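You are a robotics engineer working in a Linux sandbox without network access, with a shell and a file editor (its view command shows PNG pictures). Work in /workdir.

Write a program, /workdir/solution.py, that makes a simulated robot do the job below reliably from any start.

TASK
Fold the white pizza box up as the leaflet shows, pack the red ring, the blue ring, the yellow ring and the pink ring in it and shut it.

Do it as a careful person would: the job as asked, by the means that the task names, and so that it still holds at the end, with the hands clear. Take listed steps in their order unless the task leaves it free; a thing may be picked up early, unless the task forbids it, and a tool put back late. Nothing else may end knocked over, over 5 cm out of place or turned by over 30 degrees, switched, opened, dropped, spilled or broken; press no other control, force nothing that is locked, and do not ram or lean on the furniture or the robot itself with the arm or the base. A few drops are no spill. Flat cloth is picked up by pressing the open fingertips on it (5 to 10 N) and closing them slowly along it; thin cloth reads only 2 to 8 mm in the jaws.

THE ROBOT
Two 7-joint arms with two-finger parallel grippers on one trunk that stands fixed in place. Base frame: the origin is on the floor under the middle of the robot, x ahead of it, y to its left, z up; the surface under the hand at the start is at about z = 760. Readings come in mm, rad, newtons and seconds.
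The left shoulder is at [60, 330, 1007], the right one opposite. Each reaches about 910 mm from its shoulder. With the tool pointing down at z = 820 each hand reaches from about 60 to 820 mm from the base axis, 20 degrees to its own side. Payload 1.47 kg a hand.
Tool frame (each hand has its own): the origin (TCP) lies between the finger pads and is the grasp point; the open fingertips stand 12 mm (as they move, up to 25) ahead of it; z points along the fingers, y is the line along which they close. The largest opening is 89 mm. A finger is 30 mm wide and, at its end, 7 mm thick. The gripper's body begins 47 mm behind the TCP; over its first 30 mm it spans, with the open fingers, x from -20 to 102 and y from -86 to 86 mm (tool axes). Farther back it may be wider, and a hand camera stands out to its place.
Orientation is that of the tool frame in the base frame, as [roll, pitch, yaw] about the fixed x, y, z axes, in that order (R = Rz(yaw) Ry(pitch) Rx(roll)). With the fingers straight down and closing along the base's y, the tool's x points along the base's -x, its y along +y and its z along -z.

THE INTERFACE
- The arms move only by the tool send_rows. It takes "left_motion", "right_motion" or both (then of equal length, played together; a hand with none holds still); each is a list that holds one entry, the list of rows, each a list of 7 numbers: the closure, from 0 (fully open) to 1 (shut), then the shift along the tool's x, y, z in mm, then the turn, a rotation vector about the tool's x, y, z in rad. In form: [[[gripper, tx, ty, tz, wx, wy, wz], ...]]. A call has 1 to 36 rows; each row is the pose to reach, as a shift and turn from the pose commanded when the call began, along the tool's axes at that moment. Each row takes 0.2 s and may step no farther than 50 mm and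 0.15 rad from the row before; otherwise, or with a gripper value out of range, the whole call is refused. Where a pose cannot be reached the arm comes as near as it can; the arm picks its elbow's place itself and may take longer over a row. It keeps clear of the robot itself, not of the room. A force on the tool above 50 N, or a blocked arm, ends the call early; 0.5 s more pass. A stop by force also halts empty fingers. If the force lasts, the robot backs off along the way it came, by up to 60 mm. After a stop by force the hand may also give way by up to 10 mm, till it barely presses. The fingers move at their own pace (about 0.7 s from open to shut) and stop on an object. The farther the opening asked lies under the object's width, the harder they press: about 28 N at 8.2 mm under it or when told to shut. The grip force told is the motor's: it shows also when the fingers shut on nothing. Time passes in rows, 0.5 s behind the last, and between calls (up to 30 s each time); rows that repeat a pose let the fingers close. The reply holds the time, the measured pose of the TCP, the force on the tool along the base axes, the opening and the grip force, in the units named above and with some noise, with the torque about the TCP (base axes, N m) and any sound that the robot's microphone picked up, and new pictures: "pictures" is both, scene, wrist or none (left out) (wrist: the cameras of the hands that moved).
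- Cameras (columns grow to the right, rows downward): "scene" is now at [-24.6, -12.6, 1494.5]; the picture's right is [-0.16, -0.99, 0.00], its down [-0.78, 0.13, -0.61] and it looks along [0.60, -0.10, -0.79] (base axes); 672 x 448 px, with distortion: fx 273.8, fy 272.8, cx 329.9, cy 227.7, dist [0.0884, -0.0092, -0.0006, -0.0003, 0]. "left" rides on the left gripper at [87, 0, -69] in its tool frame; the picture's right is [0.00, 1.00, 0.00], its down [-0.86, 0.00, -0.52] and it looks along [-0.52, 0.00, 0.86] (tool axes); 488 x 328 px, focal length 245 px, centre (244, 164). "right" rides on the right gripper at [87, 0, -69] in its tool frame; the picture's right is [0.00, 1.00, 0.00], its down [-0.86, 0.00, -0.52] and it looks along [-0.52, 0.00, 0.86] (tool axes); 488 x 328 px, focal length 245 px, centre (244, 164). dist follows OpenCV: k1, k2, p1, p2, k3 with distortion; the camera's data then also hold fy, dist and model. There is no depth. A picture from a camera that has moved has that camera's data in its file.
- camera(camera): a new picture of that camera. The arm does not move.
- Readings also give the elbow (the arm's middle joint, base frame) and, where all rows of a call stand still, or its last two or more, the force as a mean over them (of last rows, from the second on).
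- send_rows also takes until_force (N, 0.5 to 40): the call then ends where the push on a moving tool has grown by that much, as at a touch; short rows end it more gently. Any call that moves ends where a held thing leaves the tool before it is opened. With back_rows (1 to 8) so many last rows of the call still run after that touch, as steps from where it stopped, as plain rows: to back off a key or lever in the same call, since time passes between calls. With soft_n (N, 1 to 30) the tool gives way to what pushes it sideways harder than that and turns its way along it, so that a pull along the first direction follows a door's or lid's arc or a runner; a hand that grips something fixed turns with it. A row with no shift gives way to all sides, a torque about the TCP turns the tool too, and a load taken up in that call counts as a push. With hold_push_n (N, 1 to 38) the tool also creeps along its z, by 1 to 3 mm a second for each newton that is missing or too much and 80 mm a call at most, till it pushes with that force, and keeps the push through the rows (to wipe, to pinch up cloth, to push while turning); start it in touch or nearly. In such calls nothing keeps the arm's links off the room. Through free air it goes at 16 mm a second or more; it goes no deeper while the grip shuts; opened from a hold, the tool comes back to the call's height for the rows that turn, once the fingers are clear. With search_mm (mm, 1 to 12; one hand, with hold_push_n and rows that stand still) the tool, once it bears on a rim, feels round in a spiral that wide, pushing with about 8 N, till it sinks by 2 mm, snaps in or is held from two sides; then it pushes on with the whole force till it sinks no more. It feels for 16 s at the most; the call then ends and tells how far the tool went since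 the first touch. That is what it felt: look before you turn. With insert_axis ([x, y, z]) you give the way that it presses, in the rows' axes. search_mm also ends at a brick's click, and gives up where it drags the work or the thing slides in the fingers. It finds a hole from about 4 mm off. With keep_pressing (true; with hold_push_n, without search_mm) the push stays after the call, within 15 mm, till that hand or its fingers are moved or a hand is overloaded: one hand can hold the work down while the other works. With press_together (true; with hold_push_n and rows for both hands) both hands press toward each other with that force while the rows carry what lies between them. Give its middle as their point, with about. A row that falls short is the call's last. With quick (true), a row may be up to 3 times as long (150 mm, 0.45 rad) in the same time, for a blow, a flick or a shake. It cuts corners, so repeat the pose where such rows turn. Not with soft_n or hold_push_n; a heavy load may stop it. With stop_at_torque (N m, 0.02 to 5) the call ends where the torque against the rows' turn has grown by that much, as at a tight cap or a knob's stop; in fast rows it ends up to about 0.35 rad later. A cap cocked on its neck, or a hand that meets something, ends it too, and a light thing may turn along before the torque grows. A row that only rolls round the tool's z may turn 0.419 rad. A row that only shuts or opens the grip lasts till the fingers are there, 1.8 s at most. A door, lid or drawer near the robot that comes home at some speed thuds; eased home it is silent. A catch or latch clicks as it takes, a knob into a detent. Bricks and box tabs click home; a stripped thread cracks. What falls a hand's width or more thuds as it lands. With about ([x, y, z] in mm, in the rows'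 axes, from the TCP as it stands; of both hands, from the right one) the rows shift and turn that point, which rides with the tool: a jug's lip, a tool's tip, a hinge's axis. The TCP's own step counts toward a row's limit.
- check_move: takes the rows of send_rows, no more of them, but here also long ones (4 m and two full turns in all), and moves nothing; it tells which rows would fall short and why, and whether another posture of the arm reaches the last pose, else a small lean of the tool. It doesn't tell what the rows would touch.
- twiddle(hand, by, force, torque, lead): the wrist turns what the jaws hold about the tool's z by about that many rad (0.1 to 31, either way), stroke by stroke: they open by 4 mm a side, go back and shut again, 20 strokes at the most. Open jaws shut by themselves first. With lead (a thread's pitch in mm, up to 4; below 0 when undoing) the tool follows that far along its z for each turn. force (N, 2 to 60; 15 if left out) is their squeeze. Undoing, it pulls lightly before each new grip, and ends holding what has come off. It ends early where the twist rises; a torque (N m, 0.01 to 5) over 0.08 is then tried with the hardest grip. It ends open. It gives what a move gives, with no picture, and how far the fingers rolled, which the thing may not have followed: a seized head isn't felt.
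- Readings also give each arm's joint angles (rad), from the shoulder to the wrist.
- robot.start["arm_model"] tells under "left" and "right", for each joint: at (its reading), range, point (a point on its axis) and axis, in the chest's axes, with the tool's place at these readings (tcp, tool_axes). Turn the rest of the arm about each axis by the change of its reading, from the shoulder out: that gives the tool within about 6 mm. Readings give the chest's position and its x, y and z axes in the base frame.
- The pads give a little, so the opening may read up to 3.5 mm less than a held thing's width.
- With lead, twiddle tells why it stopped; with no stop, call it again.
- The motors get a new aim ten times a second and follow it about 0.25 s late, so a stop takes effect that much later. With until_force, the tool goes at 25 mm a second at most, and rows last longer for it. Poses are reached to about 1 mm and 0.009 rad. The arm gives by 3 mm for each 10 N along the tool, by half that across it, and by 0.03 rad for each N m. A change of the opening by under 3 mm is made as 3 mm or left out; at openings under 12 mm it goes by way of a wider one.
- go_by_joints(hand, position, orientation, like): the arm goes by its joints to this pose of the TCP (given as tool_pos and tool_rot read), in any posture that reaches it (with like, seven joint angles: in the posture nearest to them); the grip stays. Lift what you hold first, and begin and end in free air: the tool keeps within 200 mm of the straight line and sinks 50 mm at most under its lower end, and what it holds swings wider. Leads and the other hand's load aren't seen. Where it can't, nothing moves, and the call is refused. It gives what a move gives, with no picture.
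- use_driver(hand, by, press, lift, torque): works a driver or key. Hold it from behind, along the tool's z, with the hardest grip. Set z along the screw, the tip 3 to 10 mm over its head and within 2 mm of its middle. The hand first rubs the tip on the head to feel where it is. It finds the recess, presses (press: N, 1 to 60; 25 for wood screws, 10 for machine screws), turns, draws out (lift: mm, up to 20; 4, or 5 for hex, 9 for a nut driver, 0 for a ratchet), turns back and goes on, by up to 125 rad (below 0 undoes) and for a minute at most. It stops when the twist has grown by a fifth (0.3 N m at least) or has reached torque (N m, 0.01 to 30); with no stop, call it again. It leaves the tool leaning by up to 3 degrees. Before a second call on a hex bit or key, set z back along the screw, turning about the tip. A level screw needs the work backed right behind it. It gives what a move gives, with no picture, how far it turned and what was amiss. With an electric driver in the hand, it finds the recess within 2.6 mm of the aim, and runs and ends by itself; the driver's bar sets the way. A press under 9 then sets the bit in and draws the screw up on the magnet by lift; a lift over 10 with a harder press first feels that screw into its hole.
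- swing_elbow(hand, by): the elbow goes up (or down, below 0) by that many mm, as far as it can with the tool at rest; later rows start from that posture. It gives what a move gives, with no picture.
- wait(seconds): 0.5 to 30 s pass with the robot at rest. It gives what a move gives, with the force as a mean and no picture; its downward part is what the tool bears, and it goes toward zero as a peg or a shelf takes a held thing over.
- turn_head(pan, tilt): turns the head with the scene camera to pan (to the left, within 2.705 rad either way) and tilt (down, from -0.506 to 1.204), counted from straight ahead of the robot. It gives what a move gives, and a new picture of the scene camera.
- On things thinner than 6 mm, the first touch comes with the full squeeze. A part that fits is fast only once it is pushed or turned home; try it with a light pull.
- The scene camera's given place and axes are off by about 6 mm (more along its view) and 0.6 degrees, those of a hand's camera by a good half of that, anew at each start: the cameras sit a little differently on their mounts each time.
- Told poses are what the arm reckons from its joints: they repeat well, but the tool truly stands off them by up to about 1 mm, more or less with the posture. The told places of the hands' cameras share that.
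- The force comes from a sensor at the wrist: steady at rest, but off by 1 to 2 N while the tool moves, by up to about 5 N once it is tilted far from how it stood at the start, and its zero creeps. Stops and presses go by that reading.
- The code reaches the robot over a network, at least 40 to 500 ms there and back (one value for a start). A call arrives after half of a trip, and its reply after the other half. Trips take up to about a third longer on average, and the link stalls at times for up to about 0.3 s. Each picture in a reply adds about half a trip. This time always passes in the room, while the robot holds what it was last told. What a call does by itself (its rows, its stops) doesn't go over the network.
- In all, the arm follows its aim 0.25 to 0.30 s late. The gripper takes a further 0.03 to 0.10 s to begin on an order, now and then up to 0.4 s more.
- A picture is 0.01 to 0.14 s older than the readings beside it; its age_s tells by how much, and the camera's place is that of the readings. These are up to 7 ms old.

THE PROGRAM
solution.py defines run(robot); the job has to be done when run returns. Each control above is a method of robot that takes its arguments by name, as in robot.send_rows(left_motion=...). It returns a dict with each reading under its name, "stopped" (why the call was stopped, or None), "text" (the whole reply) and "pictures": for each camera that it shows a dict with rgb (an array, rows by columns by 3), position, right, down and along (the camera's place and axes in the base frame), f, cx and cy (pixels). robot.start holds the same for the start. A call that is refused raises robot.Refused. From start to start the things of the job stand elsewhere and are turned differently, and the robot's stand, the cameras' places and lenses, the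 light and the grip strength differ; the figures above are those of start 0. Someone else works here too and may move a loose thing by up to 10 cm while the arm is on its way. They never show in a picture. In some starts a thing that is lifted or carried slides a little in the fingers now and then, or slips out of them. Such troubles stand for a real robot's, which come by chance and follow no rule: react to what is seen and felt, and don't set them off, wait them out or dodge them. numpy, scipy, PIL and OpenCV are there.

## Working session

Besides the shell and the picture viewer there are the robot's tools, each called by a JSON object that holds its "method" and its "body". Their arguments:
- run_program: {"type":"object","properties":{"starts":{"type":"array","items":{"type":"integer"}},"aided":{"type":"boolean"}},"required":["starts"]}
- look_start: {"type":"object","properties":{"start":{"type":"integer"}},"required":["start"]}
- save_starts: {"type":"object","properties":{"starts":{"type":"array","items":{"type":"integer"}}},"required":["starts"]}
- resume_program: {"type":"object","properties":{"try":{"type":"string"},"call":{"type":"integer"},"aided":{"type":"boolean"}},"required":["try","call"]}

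Start 0 reads:
t: 0.0
left_tool_pos: [383.6, 75.8, 1111.5]
left_tool_rot: [3.14, 0.0, 3.14]
left_contact_force: [0.0, 0.0, 0.0]
left_moment: [0.0, 0.0, 0.0]
left_opening: 88.7
left_grasp_force: 0.0
left_joint angles: [0.812, -0.218, -0.126, 1.854, -0.028, 1.504, -2.452]
left_elbow: [55.9, 342.9, 1304.0]
right_tool_pos: [404.7, -224.8, 1059.2]
right_tool_rot: [3.142, 0.0, -3.141]
right_contact_force: [0.0, 0.0, 0.0]
right_moment: [0.0, 0.0, 0.0]
right_opening: 88.7
right_grasp_force: 0.0
right_joint angles: [0.548, -0.414, -0.204, 2.171, -0.084, 1.377, -2.765]
right_elbow: [5.1, -375.9, 1296.0]
chest position: [-0.1, -0.1, 1007.0]
chest axes: [[1.0, -0.0002, 0.0], [0.0002, 1.0, 0.0], [0.0, 0.0, 1.0]]
head pan, tilt: [-0.161, 0.913]
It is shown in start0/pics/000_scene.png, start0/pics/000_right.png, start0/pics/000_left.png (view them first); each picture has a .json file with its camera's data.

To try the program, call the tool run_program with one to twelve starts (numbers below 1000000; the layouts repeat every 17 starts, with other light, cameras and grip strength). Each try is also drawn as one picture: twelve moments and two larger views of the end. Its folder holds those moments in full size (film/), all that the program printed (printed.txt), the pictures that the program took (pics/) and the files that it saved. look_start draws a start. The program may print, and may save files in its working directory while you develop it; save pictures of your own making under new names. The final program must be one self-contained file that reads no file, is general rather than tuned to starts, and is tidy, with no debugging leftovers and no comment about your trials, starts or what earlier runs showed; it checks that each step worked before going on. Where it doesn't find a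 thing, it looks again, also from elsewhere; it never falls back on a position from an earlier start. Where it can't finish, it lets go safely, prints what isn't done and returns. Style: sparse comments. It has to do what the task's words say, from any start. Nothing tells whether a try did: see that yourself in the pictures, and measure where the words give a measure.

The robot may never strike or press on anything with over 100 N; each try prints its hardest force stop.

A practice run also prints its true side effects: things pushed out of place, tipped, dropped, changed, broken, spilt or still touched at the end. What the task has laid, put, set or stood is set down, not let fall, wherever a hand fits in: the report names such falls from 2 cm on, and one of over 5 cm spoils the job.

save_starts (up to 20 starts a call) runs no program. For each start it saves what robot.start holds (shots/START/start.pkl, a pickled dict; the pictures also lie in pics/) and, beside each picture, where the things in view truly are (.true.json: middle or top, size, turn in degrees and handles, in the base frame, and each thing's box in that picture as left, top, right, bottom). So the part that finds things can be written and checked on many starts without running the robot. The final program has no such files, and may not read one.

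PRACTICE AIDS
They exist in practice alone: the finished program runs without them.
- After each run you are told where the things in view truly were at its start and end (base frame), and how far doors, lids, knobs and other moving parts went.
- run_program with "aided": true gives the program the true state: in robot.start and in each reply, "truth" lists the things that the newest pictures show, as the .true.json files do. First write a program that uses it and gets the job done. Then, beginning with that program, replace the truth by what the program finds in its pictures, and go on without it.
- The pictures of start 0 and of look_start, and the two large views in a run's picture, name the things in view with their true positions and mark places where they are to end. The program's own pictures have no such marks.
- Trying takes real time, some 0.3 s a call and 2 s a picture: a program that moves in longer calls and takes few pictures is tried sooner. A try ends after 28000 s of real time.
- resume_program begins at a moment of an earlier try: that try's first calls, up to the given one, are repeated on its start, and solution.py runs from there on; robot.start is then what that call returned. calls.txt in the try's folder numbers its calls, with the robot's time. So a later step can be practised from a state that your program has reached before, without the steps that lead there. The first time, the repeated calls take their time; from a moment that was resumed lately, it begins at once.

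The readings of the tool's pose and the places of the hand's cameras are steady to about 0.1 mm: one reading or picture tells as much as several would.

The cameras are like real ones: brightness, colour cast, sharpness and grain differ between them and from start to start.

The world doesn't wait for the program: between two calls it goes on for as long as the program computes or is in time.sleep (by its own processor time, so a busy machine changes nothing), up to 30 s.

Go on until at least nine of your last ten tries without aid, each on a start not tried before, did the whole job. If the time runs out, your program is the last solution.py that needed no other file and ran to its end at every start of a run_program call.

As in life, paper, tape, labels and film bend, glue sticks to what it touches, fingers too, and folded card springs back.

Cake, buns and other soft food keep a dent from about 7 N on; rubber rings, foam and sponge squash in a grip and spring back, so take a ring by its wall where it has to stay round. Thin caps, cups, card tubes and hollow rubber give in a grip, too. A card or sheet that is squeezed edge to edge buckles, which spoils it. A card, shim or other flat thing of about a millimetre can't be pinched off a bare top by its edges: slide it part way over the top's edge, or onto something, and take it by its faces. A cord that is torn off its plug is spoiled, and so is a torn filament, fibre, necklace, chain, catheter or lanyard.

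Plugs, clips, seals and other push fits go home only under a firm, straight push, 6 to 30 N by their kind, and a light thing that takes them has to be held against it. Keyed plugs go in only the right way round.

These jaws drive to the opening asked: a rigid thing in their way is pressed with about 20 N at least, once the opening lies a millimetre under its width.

```bash
cd /workdir; ls -laR . | head -50; cat start0/pics/*.json; nproc; free -g; python3 -V
```

```text
.:
total 16
drwxr-xr-x  4 agent agent 4096 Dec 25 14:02 .
drwxr-xr-x 22 root  root  4096 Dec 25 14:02 ..
drwxr-xr-x  2 agent agent 4096 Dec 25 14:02 pics
drwxr-xr-x  3 agent agent 4096 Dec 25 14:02 start0

./pics:
total 8
drwxr-xr-x 2 agent agent 4096 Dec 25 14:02 .
drwxr-xr-x 4 agent agent 4096 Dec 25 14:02 ..

./start0:
total 12
drwxr-xr-x 3 agent agent 4096 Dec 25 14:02 .
drwxr-xr-x 4 agent agent 4096 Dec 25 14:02 ..
drwxr-xr-x 2 agent agent 4096 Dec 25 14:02 pics

./start0/pics:
total 976
drwxr-xr-x 2 agent agent   4096 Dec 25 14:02 .
drwxr-xr-x 3 agent agent   4096 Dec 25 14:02 ..
-rw-r--r-- 1 agent agent    189 Jan  1  1970 000_left.json
-rw-r--r-- 1 agent agent 255059 Jan  1  1970 000_left.png
-rw-r--r-- 1 agent agent    192 Jan  1  1970 000_right.json
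-rw-r--r-- 1 agent agent 230388 Jan  1  1970 000_right.png
-rw-r--r-- 1 agent agent    276 Jan  1  1970 000_scene.json
-rw-r--r-- 1 agent agent 486098 Jan  1  1970 000_scene.png
{"position": [297.0, 75.1, 1181.0], "right": [0.0031, 1.0, 0.0006], "down": [0.856, -0.0029, 0.517], "along": [0.517, -0.0011, -0.856], "f": 244.6, "cx": 244.0, "cy": 164.0, "age_s": 0.049}{"position": [318.1, -225.3, 1128.0], "right": [0.0015, 1.0, 0.0002], "down": [0.855, -0.0014, 0.5186], "along": [0.5186, -0.0007, -0.855], "f": 244.6, "cx": 244.0, "cy": 164.0, "age_s": 0.04}{"position": [-24.6, -12.6, 1494.5], "right": [-0.1602, -0.9871, 0.0], "down": [-0.7808, 0.1267, -0.6117], "along": [0.6038, -0.098, -0.7911], "f": 273.8, "cx": 329.9, "cy": 227.7, "fy": 272.8, "dist": [0.0884, -0.0092, -0.0006, -0.0003, 0], "model": "radial", "age_s": 0.054}2
               total        used        free      shared  buff/cache   available
Mem:               3           0           3           0           0           3
Swap:              0           0           0
Python 3.13.15
```

View /workdir/start0/pics/000_scene.png

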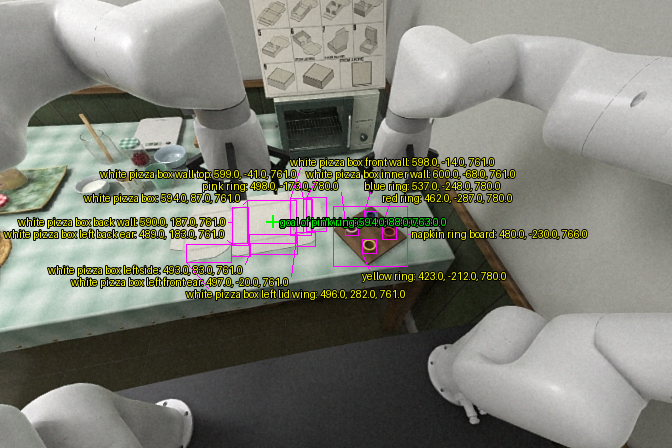

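View /workdir/start0/pics/000_right.png

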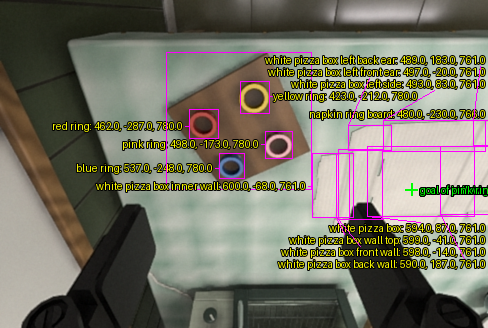

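View /workdir/start0/pics/000_left.png

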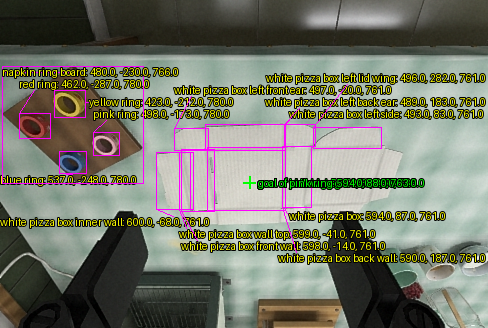

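{"method": "save_starts", "body": {"starts": [0,1,2,3,4,5,6,7,8,9,10,11,12,13,14,15,16]}}

```text
shots/0: start.pkl, pics/000_scene.true.json, pics/000_right.true.json, pics/000_left.true.json
shots/1: start.pkl, pics/000_scene.true.json, pics/000_right.true.json, pics/000_left.true.json
shots/2: start.pkl, pics/000_scene.true.json, pics/000_right.true.json, pics/000_left.true.json
shots/3: start.pkl, pics/000_scene.true.json, pics/000_right.true.json, pics/000_left.true.json
shots/4: start.pkl, pics/000_scene.true.json, pics/000_right.true.json, pics/000_left.true.json
shots/5: start.pkl, pics/000_scene.true.json, pics/000_right.true.json, pics/000_left.true.json
shots/6: start.pkl, pics/000_scene.true.json, pics/000_right.true.json, pics/000_left.true.json
shots/7: start.pkl, pics/000_scene.true.json, pics/000_right.true.json, pics/000_left.true.json
shots/8: start.pkl, pics/000_scene.true.json, pics/000_right.true.json, pics/000_left.true.json
shots/9: start.pkl, pics/000_scene.true.json, pics/000_right.true.json, pics/000_left.true.json
shots/10: start.pkl, pics/000_scene.true.json, pics/000_right.true.json, pics/000_left.true.json
shots/11: start.pkl, pics/000_scene.true.json, pics/000_right.true.json, pics/000_left.true.json
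shots/12: start.pkl, pics/000_scene.true.json, pics/000_right.true.json, pics/000_left.true.json
shots/13: start.pkl, pics/000_scene.true.json, pics/000_right.true.json, pics/000_left.true.json
shots/14: start.pkl, pics/000_scene.true.json, pics/000_right.true.json, pics/000_left.true.json
shots/15: start.pkl, pics/000_scene.true.json, pics/000_right.true.json, pics/000_left.true.json
shots/16: start.pkl, pics/000_scene.true.json, pics/000_right.true.json, pics/000_left.true.json
```

```bash
cd /workdir; ls shots/0 shots/0/pics; cat shots/0/pics/000_scene.true.json; echo; cat shots/0/pics/000_left.true.json; python3 -c "
import pickle
s=pickle.load(open('shots/0/start.pkl','rb'))
for k,v in s.items():
    if k!='pictures': print(k, v)
"
```

```text
shots/0:
pics
start.pkl

shots/0/pics:
000_left.json
000_left.png
000_left.true.json
000_right.json
000_right.png
000_right.true.json
000_scene.json
000_scene.png
000_scene.true.json
{"time_s": 0.0, "things": [{"name": "white pizza box", "centre": [594.0, 87.0, 761.0], "size": [153.0, 153.0, 3.0], "yaw": 2.0, "tilt": 0, "foot_top_z": [760.0, 763.0], "box": [247, 200, 296, 243]}, {"name": "red ring", "centre": [462.0, -287.0, 780.0], "size": [40.0, 40.0, 16.0], "yaw": 28.0, "tilt": 0, "foot_top_z": [772.0, 788.0], "box": [382, 226, 396, 239]}, {"name": "white pizza box inside", "top": [594.0, 88.0, 763.0], "size": [126.0, 116.0], "yaw": 2.0}, {"name": "blue ring", "centre": [537.0, -248.0, 780.0], "size": [40.0, 40.0, 16.0], "yaw": 28.0, "tilt": 0, "foot_top_z": [772.0, 788.0], "box": [364, 211, 377, 223]}, {"name": "yellow ring", "centre": [423.0, -212.0, 780.0], "size": [40.0, 40.0, 16.0], "yaw": 28.0, "tilt": 0, "foot_top_z": [772.0, 788.0], "box": [362, 239, 376, 253]}, {"name": "pink ring", "centre": [498.0, -173.0, 780.0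], "size": [40.0, 40.0, 16.0], "yaw": 28.0, "tilt": 0, "foot_top_z": [772.0, 788.0], "box": [345, 222, 358, 235]}, {"name": "napkin ring board", "centre": [480.0, -230.0, 766.0], "size": [170.0, 170.0, 12.0], "yaw": 28.0, "tilt": 0, "foot_top_z": [760.0, 772.0], "box": [333, 206, 407, 266]}, {"name": "white pizza box left side", "centre": [493.0, 83.0, 761.0], "moves": "turns", "axis": [-0.04, 1.0, 0.0], "pivot": [517.0, 84.0, 761.0], "now": 0.0, "shut_open": [90.0, 0.0], "box": [249, 234, 297, 254]}, {"name": "white pizza box left front ear", "centre": [497.0, -20.0, 761.0], "handles": [[508.0, -42.0, 761.0]], "moves": "turns", "axis": [-1.0, -0.04, 0.0], "pivot": [495.0, 10.0, 761.0], "now": -0.0, "shut_open": [90.0, 0.0], "box": [295, 232, 315, 246]}, {"name": "white pizza box left back ear", "centre": [489.0, 183.0, 761.0], "handles": [[498.0, 204.0, 761.0]], "moves": "turns", "axis": [1.0, 0.04, 0.0], "pivot": [490.0, 156.0, 761.0], "now": 0.0, "shut_open": [90.0, 0.0], "box": [231, 243, 250, 256]}, {"name": "white pizza box inner wall", "centre": [600.0, -68.0, 761.0], "handles": [[600.0, -84.0, 761.0]], "moves": "turns", "axis": [-1.0, -0.04, 0.0], "pivot": [599.0, -45.0, 761.0], "now": -0.0, "shut_open": [90.0, 0.0], "box": [306, 197, 326, 231]}, {"name": "white pizza box wall top", "centre": [599.0, -41.0, 761.0], "moves": "turns", "axis": [-1.0, -0.04, 0.0], "pivot": [599.0, -38.0, 761.0], "now": -0.0, "shut_open": [90.0, 0.0], "box": [303, 199, 312, 232]}, {"name": "white pizza box front wall", "centre": [598.0, -14.0, 761.0], "moves": "turns", "axis": [-1.0, -0.04, 0.0], "pivot": [597.0, 10.0, 761.0], "now": -0.0, "shut_open": [90.0, 0.0], "box": [290, 198, 311, 235]}, {"name": "white pizza box back wall", "centre": [590.0, 187.0, 761.0], "moves": "turns", "axis":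 [1.0, 0.04, 0.0], "pivot": [591.0, 163.0, 761.0], "now": -0.0, "shut_open": [90.0, 0.0], "box": [232, 207, 248, 245]}, {"name": "white pizza box left lid wing", "centre": [496.0, 282.0, 761.0], "handles": [[481.0, 293.0, 761.0]], "moves": "turns", "axis": [-0.04, 1.0, 0.0], "pivot": [514.0, 280.0, 761.0], "now": 0.0, "shut_open": [90.0, 0.0], "box": [186, 244, 231, 262]}]}
{"time_s": 0.0, "things": [{"name": "white pizza box", "centre": [594.0, 87.0, 761.0], "size": [153.0, 153.0, 3.0], "yaw": 2.0, "tilt": 0, "foot_top_z": [760.0, 763.0], "box": [207, 147, 285, 210]}, {"name": "red ring", "centre": [462.0, -287.0, 780.0], "size": [40.0, 40.0, 16.0], "yaw": 28.0, "tilt": 0, "foot_top_z": [772.0, 788.0], "box": [19, 113, 50, 138]}, {"name": "white pizza box inside", "top": [594.0, 88.0, 763.0], "size": [126.0, 116.0], "yaw": 2.0}, {"name": "blue ring", "centre": [537.0, -248.0, 780.0], "size": [40.0, 40.0, 16.0], "yaw": 28.0, "tilt": 0, "foot_top_z": [772.0, 788.0], "box": [59, 151, 86, 173]}, {"name": "yellow ring", "centre": [423.0, -212.0, 780.0], "size": [40.0, 40.0, 16.0], "yaw": 28.0, "tilt": 0, "foot_top_z": [772.0, 788.0], "box": [54, 90, 85, 117]}, {"name": "pink ring", "centre": [498.0, -173.0, 780.0], "size": [40.0, 40.0, 16.0], "yaw": 28.0, "tilt": 0, "foot_top_z": [772.0, 788.0], "box": [93, 132, 119, 155]}, {"name": "napkin ring board", "centre": [480.0, -230.0, 766.0], "size": [170.0, 170.0, 12.0], "yaw": 28.0, "tilt": 0, "foot_top_z": [760.0, 772.0], "box": [2, 66, 143, 183]}, {"name": "white pizza box left side", "centre": [493.0, 83.0, 761.0], "moves": "turns", "axis": [-0.04, 1.0, 0.0], "pivot": [517.0, 84.0, 761.0], "now": 0.0, "shut_open": [90.0, 0.0], "box": [205, 124, 285, 150]}, {"name": "white pizza box left front ear", "centre": [497.0, -20.0, 761.0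], "handles": [[508.0, -42.0, 761.0]], "moves": "turns", "axis": [-1.0, -0.04, 0.0], "pivot": [495.0, 10.0, 761.0], "now": -0.0, "shut_open": [90.0, 0.0], "box": [174, 128, 208, 150]}, {"name": "white pizza box left back ear", "centre": [489.0, 183.0, 761.0], "handles": [[498.0, 204.0, 761.0]], "moves": "turns", "axis": [1.0, 0.04, 0.0], "pivot": [490.0, 156.0, 761.0], "now": 0.0, "shut_open": [90.0, 0.0], "box": [284, 124, 315, 146]}, {"name": "white pizza box inner wall", "centre": [600.0, -68.0, 761.0], "handles": [[600.0, -84.0, 761.0]], "moves": "turns", "axis": [-1.0, -0.04, 0.0], "pivot": [599.0, -45.0, 761.0], "now": -0.0, "shut_open": [90.0, 0.0], "box": [156, 152, 190, 209]}, {"name": "white pizza box wall top", "centre": [599.0, -41.0, 761.0], "moves": "turns", "axis": [-1.0, -0.04, 0.0], "pivot": [599.0, -38.0, 761.0], "now": -0.0, "shut_open": [90.0, 0.0], "box": [179, 152, 193, 209]}, {"name": "white pizza box front wall", "centre": [598.0, -14.0, 761.0], "moves": "turns", "axis": [-1.0, -0.04, 0.0], "pivot": [597.0, 10.0, 761.0], "now": -0.0, "shut_open": [90.0, 0.0], "box": [181, 149, 214, 211]}, {"name": "white pizza box back wall", "centre": [590.0, 187.0, 761.0], "moves": "turns", "axis": [1.0, 0.04, 0.0], "pivot": [591.0, 163.0, 761.0], "now": -0.0, "shut_open": [90.0, 0.0], "box": [282, 146, 311, 207]}, {"name": "white pizza box left lid wing", "centre": [496.0, 282.0, 761.0], "handles": [[481.0, 293.0, 761.0]], "moves": "turns", "axis": [-0.04, 1.0, 0.0], "pivot": [514.0, 280.0, 761.0], "now": 0.0, "shut_open": [90.0, 0.0], "box": [313, 127, 381, 148]}]}stopped None
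text t: 0.0
left_tool_pos: [383.6, 75.8, 1111.5]
left_tool_rot: [3.14, 0.0, 3.14]
left_contact_force: [0.0, 0.0, 0.0]
left_moment: [0.0, 0.0, 0.0]
left_opening: 88.7
left_grasp_force: 0.0
left_joint angles: [0.812, -0.218, -0.126, 1.854, -0.028, 1.504, -2.452]
left_elbow: [55.9, 342.9, 1304.0]
right_tool_pos: [404.7, -224.8, 1059.2]
right_tool_rot: [3.142, 0.0, -3.141]
right_contact_force: [0.0, 0.0, 0.0]
right_moment: [0.0, 0.0, 0.0]
right_opening: 88.7
right_grasp_force: 0.0
right_joint angles: [0.548, -0.414, -0.204, 2.171, -0.084, 1.377, -2.765]
right_elbow: [5.1, -375.9, 1296.0]
chest position: [-0.1, -0.1, 1007.0]
chest axes: [[1.0, -0.0002, 0.0], [0.0002, 1.0, 0.0], [0.0, 0.0, 1.0]]
head pan, tilt: [-0.161, 0.913]
t 0.0
left_tool_pos [383.6, 75.8, 1111.5]
left_tool_rot [3.14, 0.0, 3.14]
left_contact_force [0.0, 0.0, 0.0]
left_moment [0.0, 0.0, 0.0]
left_opening 88.7
left_grasp_force 0.0
left_joint angles [0.812, -0.218, -0.126, 1.854, -0.028, 1.504, -2.452]
left_elbow [55.9, 342.9, 1304.0]
right_tool_pos [404.7, -224.8, 1059.2]
right_tool_rot [3.142, 0.0, -3.141]
right_contact_force [0.0, 0.0, 0.0]
right_moment [0.0, 0.0, 0.0]
right_opening 88.7
right_grasp_force 0.0
right_joint angles [0.548, -0.414, -0.204, 2.171, -0.084, 1.377, -2.765]
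right_elbow [5.1, -375.9, 1296.0]
chest position [-0.1, -0.1, 1007.0]
chest axes [[1.0, -0.0002, 0.0], [0.0002, 1.0, 0.0], [0.0, 0.0, 1.0]]
head pan, tilt [-0.161, 0.913]
arm_model {'left': {'at': [0.81228, -0.21729, -0.12601, 1.85424, -0.02793, 1.50412, -2.45271], 'range': [[-3.05433, 3.05433], [-2.02458, 2.05949], [-3.05433, 3.05433], [-0.05236, 3.15905], [-3.05433, 3.05433], [-1.65806, 3.10669], [-3.05433, 3.05433]], 'point': [[60.0, 330.0, 0.0], [60.0, 330.0, 0.0], [16.5, 375.9, 286.1], [56.3, 343.5, 297.3], [325.0, 124.0, 351.4], [325.0, 124.0, 351.4], [383.5, 75.7, 254.3]], 'axis': [[0.0, 0.0, -1.0], [0.7258, 0.6879, 0.0], [0.1483, -0.1565, -0.9765], [0.6357, 0.7715, -0.0271], [-0.7688, 0.6359, 0.0678], [0.6374, 0.7705, 0.0008], [0.0004, -0.0014, 1.0]], 'slides': [False, False, False, False, False, False, False], 'tcp': [383.5, 75.9, 104.5], 'tool_axes': [[-1.0, 0.0023, 0.0004], [0.0023, 1.0, 0.0014], [-0.0004, 0.0014, -1.0]]}, 'right': {'at': [0.54856, -0.41417, -0.20508, 2.17119, -0.08308, 1.37637, -2.7646], 'range': [[-3.05433, 3.05433], [-2.02458, 2.05949], [-3.05433, 3.05433], [-0.05236, 3.15905], [-3.05433, 3.05433], [-1.65806, 3.10669], [-3.05433, 3.05433]], 'point': [[60.0, -330.0, 0.0], [60.0, -330.0, 0.0], [-40.6, -391.5, 268.2], [5.1, -376.1, 288.9], [333.8, -253.0, 298.9], [333.8, -253.0, 298.9], [404.6, -225.0, 202.0]], 'axis': [[0.0, 0.0, 1.0], [-0.5215, 0.8533, 0.0], [-0.3434, -0.2099, 0.9154], [-0.3515, 0.9326, 0.0819], [0.9126, 0.3609, -0.1921], [-0.3676, 0.93, 0.0005], [0.0008, 0.0009, -1.0]], 'slides': [False, False, False, False, False, False, False], 'tcp': [404.7, -224.9, 52.2], 'tool_axes': [[-1.0, 0.0005, -0.0008], [0.0005, 1.0, 0.0009], [0.0008, 0.0009, -1.0]]}}
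```

View /workdir/shots/0/pics/000_scene.png

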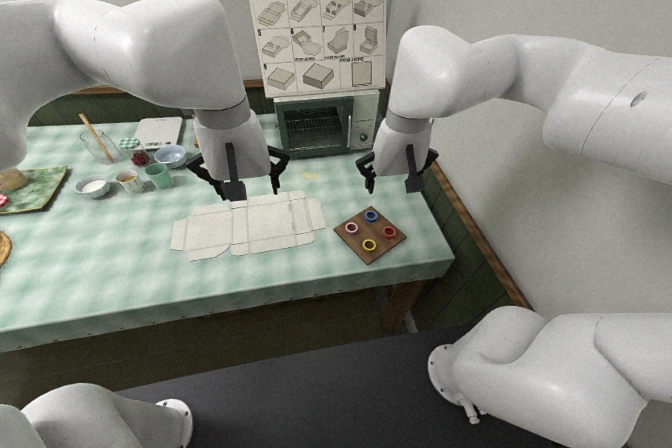

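```bash
cd /workdir; mkdir -p dev; python3 -c "
from PIL import Image
import json
for part,rng in enumerate([range(0,6),range(6,12),range(12,17)]):
    W=Image.new('RGB',(672*3,448*2))
    for k,i in enumerate(rng):
        W.paste(Image.open(f'shots/{i}/pics/000_scene.png'),(672*(k%3),448*(k//3)))
    W.save(f'dev/m{part}.png')
for i in range(17):
    T={}
    for c in ['scene','left','right']:
        for t in json.load(open(f'shots/{i}/pics/000_{c}.true.json'))['things']: T[t['name']]=t
    print(i)
    for n,t in T.items():
        if 'moves' in t: 
            if 'front wall' in n or 'lid' in n: print('   ',n,t['centre'],t['axis'],t['pivot'])
        else: print('   ',n,t.get('centre',t.get('top')),t['size'],t['yaw'])
"
```

```text
0
    white pizza box [594.0, 87.0, 761.0] [153.0, 153.0, 3.0] 2.0
    red ring [462.0, -287.0, 780.0] [40.0, 40.0, 16.0] 28.0
    white pizza box inside [594.0, 88.0, 763.0] [126.0, 116.0] 2.0
    blue ring [537.0, -248.0, 780.0] [40.0, 40.0, 16.0] 28.0
    yellow ring [423.0, -212.0, 780.0] [40.0, 40.0, 16.0] 28.0
    pink ring [498.0, -173.0, 780.0] [40.0, 40.0, 16.0] 28.0
    napkin ring board [480.0, -230.0, 766.0] [170.0, 170.0, 12.0] 28.0
    white pizza box front wall [598.0, -14.0, 761.0] [-1.0, -0.04, 0.0] [597.0, 10.0, 761.0]
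    white pizza box left lid wing [496.0, 282.0, 761.0] [-0.04, 1.0, 0.0] [514.0, 280.0, 761.0]
1
    white pizza box [599.0, 0.0, 761.0] [153.0, 153.0, 3.0] 3.0
    red ring [683.0, -318.0, 780.0] [40.0, 40.0, 16.0] 140.0
    white pizza box inside [599.0, 2.0, 763.0] [126.0, 116.0] 3.0
    blue ring [618.0, -263.0, 780.0] [40.0, 40.0, 16.0] 140.0
    yellow ring [628.0, -383.0, 780.0] [40.0, 40.0, 16.0] 140.0
    pink ring [563.0, -328.0, 780.0] [40.0, 40.0, 16.0] 140.0
    napkin ring board [623.0, -323.0, 766.0] [170.0, 170.0, 12.0] 140.0
    white pizza box front wall [604.0, -101.0, 761.0] [-1.0, -0.05, 0.0] [603.0, -77.0, 761.0]
    white pizza box left lid wing [498.0, 194.0, 761.0] [-0.05, 1.0, 0.0] [517.0, 192.0, 761.0]
    white pizza box lid [589.0, 196.0, 761.0] [1.0, 0.05, 0.0] [592.0, 124.0, 761.0]
2
    white pizza box [496.0, 101.0, 761.0] [153.0, 153.0, 3.0] -4.0
    red ring [596.0, -242.0, 780.0] [40.0, 40.0, 16.0] 81.0
    white pizza box inside [496.0, 103.0, 763.0] [126.0, 116.0] -4.0
    blue ring [610.0, -159.0, 780.0] [40.0, 40.0, 16.0] 81.0
    yellow ring [512.0, -229.0, 780.0] [40.0, 40.0, 16.0] 81.0
    pink ring [526.0, -145.0, 780.0] [40.0, 40.0, 16.0] 81.0
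    white pizza box front wall [489.0, 1.0, 761.0] [-1.0, 0.07, 0.0] [491.0, 25.0, 761.0]
    white pizza box left lid wing [419.0, 306.0, 761.0] [0.07, 1.0, 0.0] [437.0, 302.0, 761.0]
    white pizza box lid [508.0, 297.0, 761.0] [1.0, -0.07, 0.0] [504.0, 225.0, 761.0]
3
    white pizza box [540.0, 56.0, 761.0] [153.0, 153.0, 3.0] 0.0
    red ring [496.0, -268.0, 780.0] [40.0, 40.0, 16.0] 133.0
    white pizza box inside [540.0, 58.0, 763.0] [126.0, 116.0] 0.0
    blue ring [438.0, -206.0, 780.0] [40.0, 40.0, 16.0] 133.0
    yellow ring [434.0, -327.0, 780.0] [40.0, 40.0, 16.0] 133.0
    pink ring [376.0, -265.0, 780.0] [40.0, 40.0, 16.0] 133.0
    white pizza box front wall [540.0, -45.0, 761.0] [-1.0, 0.0, 0.0] [540.0, -20.0, 761.0]
4
    white pizza box [544.0, 24.0, 761.0] [153.0, 153.0, 3.0] -3.0
    red ring [469.0, -345.0, 780.0] [40.0, 40.0, 16.0] 29.0
    white pizza box inside [544.0, 26.0, 763.0] [126.0, 116.0] -3.0
    blue ring [543.0, -303.0, 780.0] [40.0, 40.0, 16.0] 29.0
    yellow ring [427.0, -271.0, 780.0] [40.0, 40.0, 16.0] 29.0
    pink ring [501.0, -229.0, 780.0] [40.0, 40.0, 16.0] 29.0
    white pizza box front wall [540.0, -76.0, 761.0] [-1.0, 0.04, 0.0] [541.0, -52.0, 761.0]
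    napkin ring board [485.0, -287.0, 766.0] [170.0, 170.0, 12.0] 29.0
5
    white pizza box [495.0, 84.0, 761.0] [153.0, 153.0, 3.0] -1.0
    red ring [514.0, -273.0, 780.0] [40.0, 40.0, 16.0] -1.0
    white pizza box inside [495.0, 86.0, 763.0] [126.0, 116.0] -1.0
    blue ring [599.0, -275.0, 780.0] [40.0, 40.0, 16.0] -1.0
    yellow ring [516.0, -188.0, 780.0] [40.0, 40.0, 16.0] -1.0
    pink ring [601.0, -190.0, 780.0] [40.0, 40.0, 16.0] -1.0
    white pizza box left lid wing [409.0, 285.0, 761.0] [0.02, 1.0, 0.0] [427.0, 281.0, 761.0]
    white pizza box lid [499.0, 280.0, 761.0] [1.0, -0.02, 0.0] [498.0, 208.0, 761.0]
    white pizza box front wall [494.0, -17.0, 761.0] [-1.0, 0.02, 0.0] [494.0, 7.0, 761.0]
6
    white pizza box [590.0, 106.0, 761.0] [153.0, 153.0, 3.0] 0.0
    red ring [531.0, -185.0, 780.0] [40.0, 40.0, 16.0] -150.0
    white pizza box inside [590.0, 108.0, 763.0] [126.0, 116.0] 0.0
    blue ring [458.0, -228.0, 780.0] [40.0, 40.0, 16.0] -150.0
    yellow ring [574.0, -258.0, 780.0] [40.0, 40.0, 16.0] -150.0
    pink ring [500.0, -301.0, 780.0] [40.0, 40.0, 16.0] -150.0
    white pizza box front wall [590.0, 5.0, 761.0] [-1.0, 0.0, 0.0] [590.0, 30.0, 761.0]
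    napkin ring board [516.0, -243.0, 766.0] [170.0, 170.0, 12.0] -150.0
    white pizza box left lid wing [500.0, 305.0, 761.0] [0.0, 1.0, 0.0] [518.0, 303.0, 761.0]
7
    white pizza box [498.0, 96.0, 761.0] [153.0, 153.0, 3.0] -5.0
    red ring [368.0, -177.0, 780.0] [40.0, 40.0, 16.0] -110.0
    white pizza box inside [499.0, 97.0, 763.0] [126.0, 116.0] -5.0
    blue ring [338.0, -257.0, 780.0] [40.0, 40.0, 16.0] -110.0
    yellow ring [448.0, -206.0, 780.0] [40.0, 40.0, 16.0] -110.0
    pink ring [418.0, -286.0, 780.0] [40.0, 40.0, 16.0] -110.0
    white pizza box front wall [489.0, -5.0, 761.0] [-1.0, 0.09, 0.0] [491.0, 19.0, 761.0]
8
    white pizza box [598.0, 98.0, 761.0] [153.0, 153.0, 3.0] 2.0
    red ring [435.0, -207.0, 780.0] [40.0, 40.0, 16.0] -87.0
    white pizza box inside [598.0, 100.0, 763.0] [126.0, 116.0] 2.0
    blue ring [439.0, -292.0, 780.0] [40.0, 40.0, 16.0] -87.0
    yellow ring [520.0, -203.0, 780.0] [40.0, 40.0, 16.0] -87.0
    pink ring [524.0, -287.0, 780.0] [40.0, 40.0, 16.0] -87.0
    napkin ring board [480.0, -247.0, 766.0] [170.0, 170.0, 12.0] -87.0
    white pizza box left lid wing [501.0, 294.0, 761.0] [-0.04, 1.0, 0.0] [519.0, 292.0, 761.0]
    white pizza box front wall [602.0, -3.0, 761.0] [-1.0, -0.04, 0.0] [601.0, 21.0, 761.0]
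    white pizza box lid [591.0, 294.0, 761.0] [1.0, 0.04, 0.0] [594.0, 222.0, 761.0]
9
    white pizza box [598.0, 102.0, 761.0] [153.0, 153.0, 3.0] -3.0
    red ring [706.0, -229.0, 780.0] [40.0, 40.0, 16.0] 133.0
    white pizza box inside [598.0, 104.0, 763.0] [126.0, 116.0] -3.0
    blue ring [649.0, -167.0, 780.0] [40.0, 40.0, 16.0] 133.0
    yellow ring [644.0, -287.0, 780.0] [40.0, 40.0, 16.0] 133.0
    pink ring [586.0, -225.0, 780.0] [40.0, 40.0, 16.0] 133.0
    napkin ring board [646.0, -227.0, 766.0] [170.0, 170.0, 12.0] 133.0
    white pizza box front wall [593.0, 1.0, 761.0] [-1.0, 0.05, 0.0] [594.0, 25.0, 761.0]
    white pizza box left lid wing [518.0, 306.0, 761.0] [0.05, 1.0, 0.0] [536.0, 302.0, 761.0]
    white pizza box lid [608.0, 298.0, 761.0] [1.0, -0.05, 0.0] [605.0, 226.0, 761.0]
10
    white pizza box [590.0, 56.0, 761.0] [153.0, 153.0, 3.0] 0.0
    red ring [427.0, -281.0, 780.0] [40.0, 40.0, 16.0] -54.0
    white pizza box inside [590.0, 58.0, 763.0] [126.0, 116.0] 0.0
    blue ring [477.0, -350.0, 780.0] [40.0, 40.0, 16.0] -54.0
    yellow ring [496.0, -231.0, 780.0] [40.0, 40.0, 16.0] -54.0
    pink ring [546.0, -300.0, 780.0] [40.0, 40.0, 16.0] -54.0
    white pizza box front wall [590.0, -44.0, 761.0] [-1.0, 0.0, 0.0] [590.0, -20.0, 761.0]
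    napkin ring board [486.0, -290.0, 766.0] [170.0, 170.0, 12.0] -54.0
11
    white pizza box [600.0, 30.0, 761.0] [153.0, 153.0, 3.0] -5.0
    red ring [638.0, -305.0, 780.0] [40.0, 40.0, 16.0] 125.0
    white pizza box inside [600.0, 32.0, 763.0] [126.0, 116.0] -5.0
    blue ring [589.0, -235.0, 780.0] [40.0, 40.0, 16.0] 125.0
    yellow ring [568.0, -354.0, 780.0] [40.0, 40.0, 16.0] 125.0
    pink ring [520.0, -284.0, 780.0] [40.0, 40.0, 16.0] 125.0
    white pizza box left lid wing [526.0, 236.0, 761.0] [0.08, 1.0, 0.0] [544.0, 232.0, 761.0]
    napkin ring board [579.0, -295.0, 766.0] [170.0, 170.0, 12.0] 125.0
    white pizza box lid [616.0, 226.0, 761.0] [1.0, -0.08, 0.0] [610.0, 154.0, 761.0]
    white pizza box front wall [591.0, -71.0, 761.0] [-1.0, 0.08, 0.0] [593.0, -46.0, 761.0]
12
    white pizza box [598.0, 96.0, 761.0] [153.0, 153.0, 3.0] 3.0
    red ring [528.0, -298.0, 780.0] [40.0, 40.0, 16.0] 99.0
    white pizza box inside [598.0, 98.0, 763.0] [126.0, 116.0] 3.0
    blue ring [516.0, -214.0, 780.0] [40.0, 40.0, 16.0] 99.0
    yellow ring [444.0, -311.0, 780.0] [40.0, 40.0, 16.0] 99.0
    pink ring [432.0, -227.0, 780.0] [40.0, 40.0, 16.0] 99.0
    napkin ring board [480.0, -263.0, 766.0] [170.0, 170.0, 12.0] 99.0
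    white pizza box front wall [603.0, -4.0, 761.0] [-1.0, -0.05, 0.0] [602.0, 20.0, 761.0]
    white pizza box left lid wing [497.0, 290.0, 761.0] [-0.05, 1.0, 0.0] [515.0, 288.0, 761.0]
    drying box plug [820.0, -498.0, 920.0] [36.0, 40.0, 43.0] -180.0
13
    white pizza box [600.0, 99.0, 761.0] [153.0, 153.0, 3.0] 2.0
    red ring [506.0, -163.0, 780.0] [40.0, 40.0, 16.0] -133.0
    white pizza box inside [599.0, 100.0, 763.0] [126.0, 116.0] 2.0
    blue ring [448.0, -225.0, 780.0] [40.0, 40.0, 16.0] -133.0
    yellow ring [568.0, -221.0, 780.0] [40.0, 40.0, 16.0] -133.0
    pink ring [510.0, -283.0, 780.0] [40.0, 40.0, 16.0] -133.0
    white pizza box left lid wing [501.0, 294.0, 761.0] [-0.04, 1.0, 0.0] [519.0, 292.0, 761.0]
    white pizza box front wall [604.0, -2.0, 761.0] [-1.0, -0.04, 0.0] [603.0, 22.0, 761.0]
    napkin ring board [508.0, -223.0, 766.0] [170.0, 170.0, 12.0] -133.0
    white pizza box lid [591.0, 295.0, 761.0] [1.0, 0.04, 0.0] [594.0, 223.0, 761.0]
14
    white pizza box [590.0, 56.0, 761.0] [153.0, 153.0, 3.0] 0.0
    red ring [520.0, -234.0, 780.0] [40.0, 40.0, 16.0] -145.0
    white pizza box inside [590.0, 58.0, 763.0] [126.0, 116.0] 0.0
    blue ring [450.0, -283.0, 780.0] [40.0, 40.0, 16.0] -145.0
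    yellow ring [569.0, -303.0, 780.0] [40.0, 40.0, 16.0] -145.0
    pink ring [500.0, -352.0, 780.0] [40.0, 40.0, 16.0] -145.0
    white pizza box front wall [590.0, -45.0, 761.0] [-1.0, 0.0, 0.0] [590.0, -20.0, 761.0]
    napkin ring board [510.0, -293.0, 766.0] [170.0, 170.0, 12.0] -145.0
15
    white pizza box [540.0, 106.0, 761.0] [153.0, 153.0, 3.0] 0.0
    red ring [533.0, -147.0, 780.0] [40.0, 40.0, 16.0] -109.0
    white pizza box inside [540.0, 108.0, 763.0] [126.0, 116.0] 0.0
    blue ring [506.0, -228.0, 780.0] [40.0, 40.0, 16.0] -109.0
    yellow ring [614.0, -174.0, 780.0] [40.0, 40.0, 16.0] -109.0
    pink ring [587.0, -255.0, 780.0] [40.0, 40.0, 16.0] -109.0
    white pizza box front wall [540.0, 5.0, 761.0] [-1.0, 0.0, 0.0] [540.0, 30.0, 761.0]
16
    white pizza box [540.0, 106.0, 761.0] [153.0, 153.0, 3.0] 0.0
    red ring [553.0, -199.0, 780.0] [40.0, 40.0, 16.0] 153.0
    white pizza box inside [540.0, 108.0, 763.0] [126.0, 116.0] 0.0
    blue ring [477.0, -160.0, 780.0] [40.0, 40.0, 16.0] 153.0
    yellow ring [514.0, -274.0, 780.0] [40.0, 40.0, 16.0] 153.0
    pink ring [439.0, -236.0, 780.0] [40.0, 40.0, 16.0] 153.0
    white pizza box front wall [540.0, 5.0, 761.0] [-1.0, 0.0, 0.0] [540.0, 30.0, 761.0]
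    white pizza box left lid wing [450.0, 306.0, 761.0] [0.0, 1.0, 0.0] [468.0, 303.0, 761.0]
    napkin ring board [496.0, -217.0, 766.0] [170.0, 170.0, 12.0] 153.0
```

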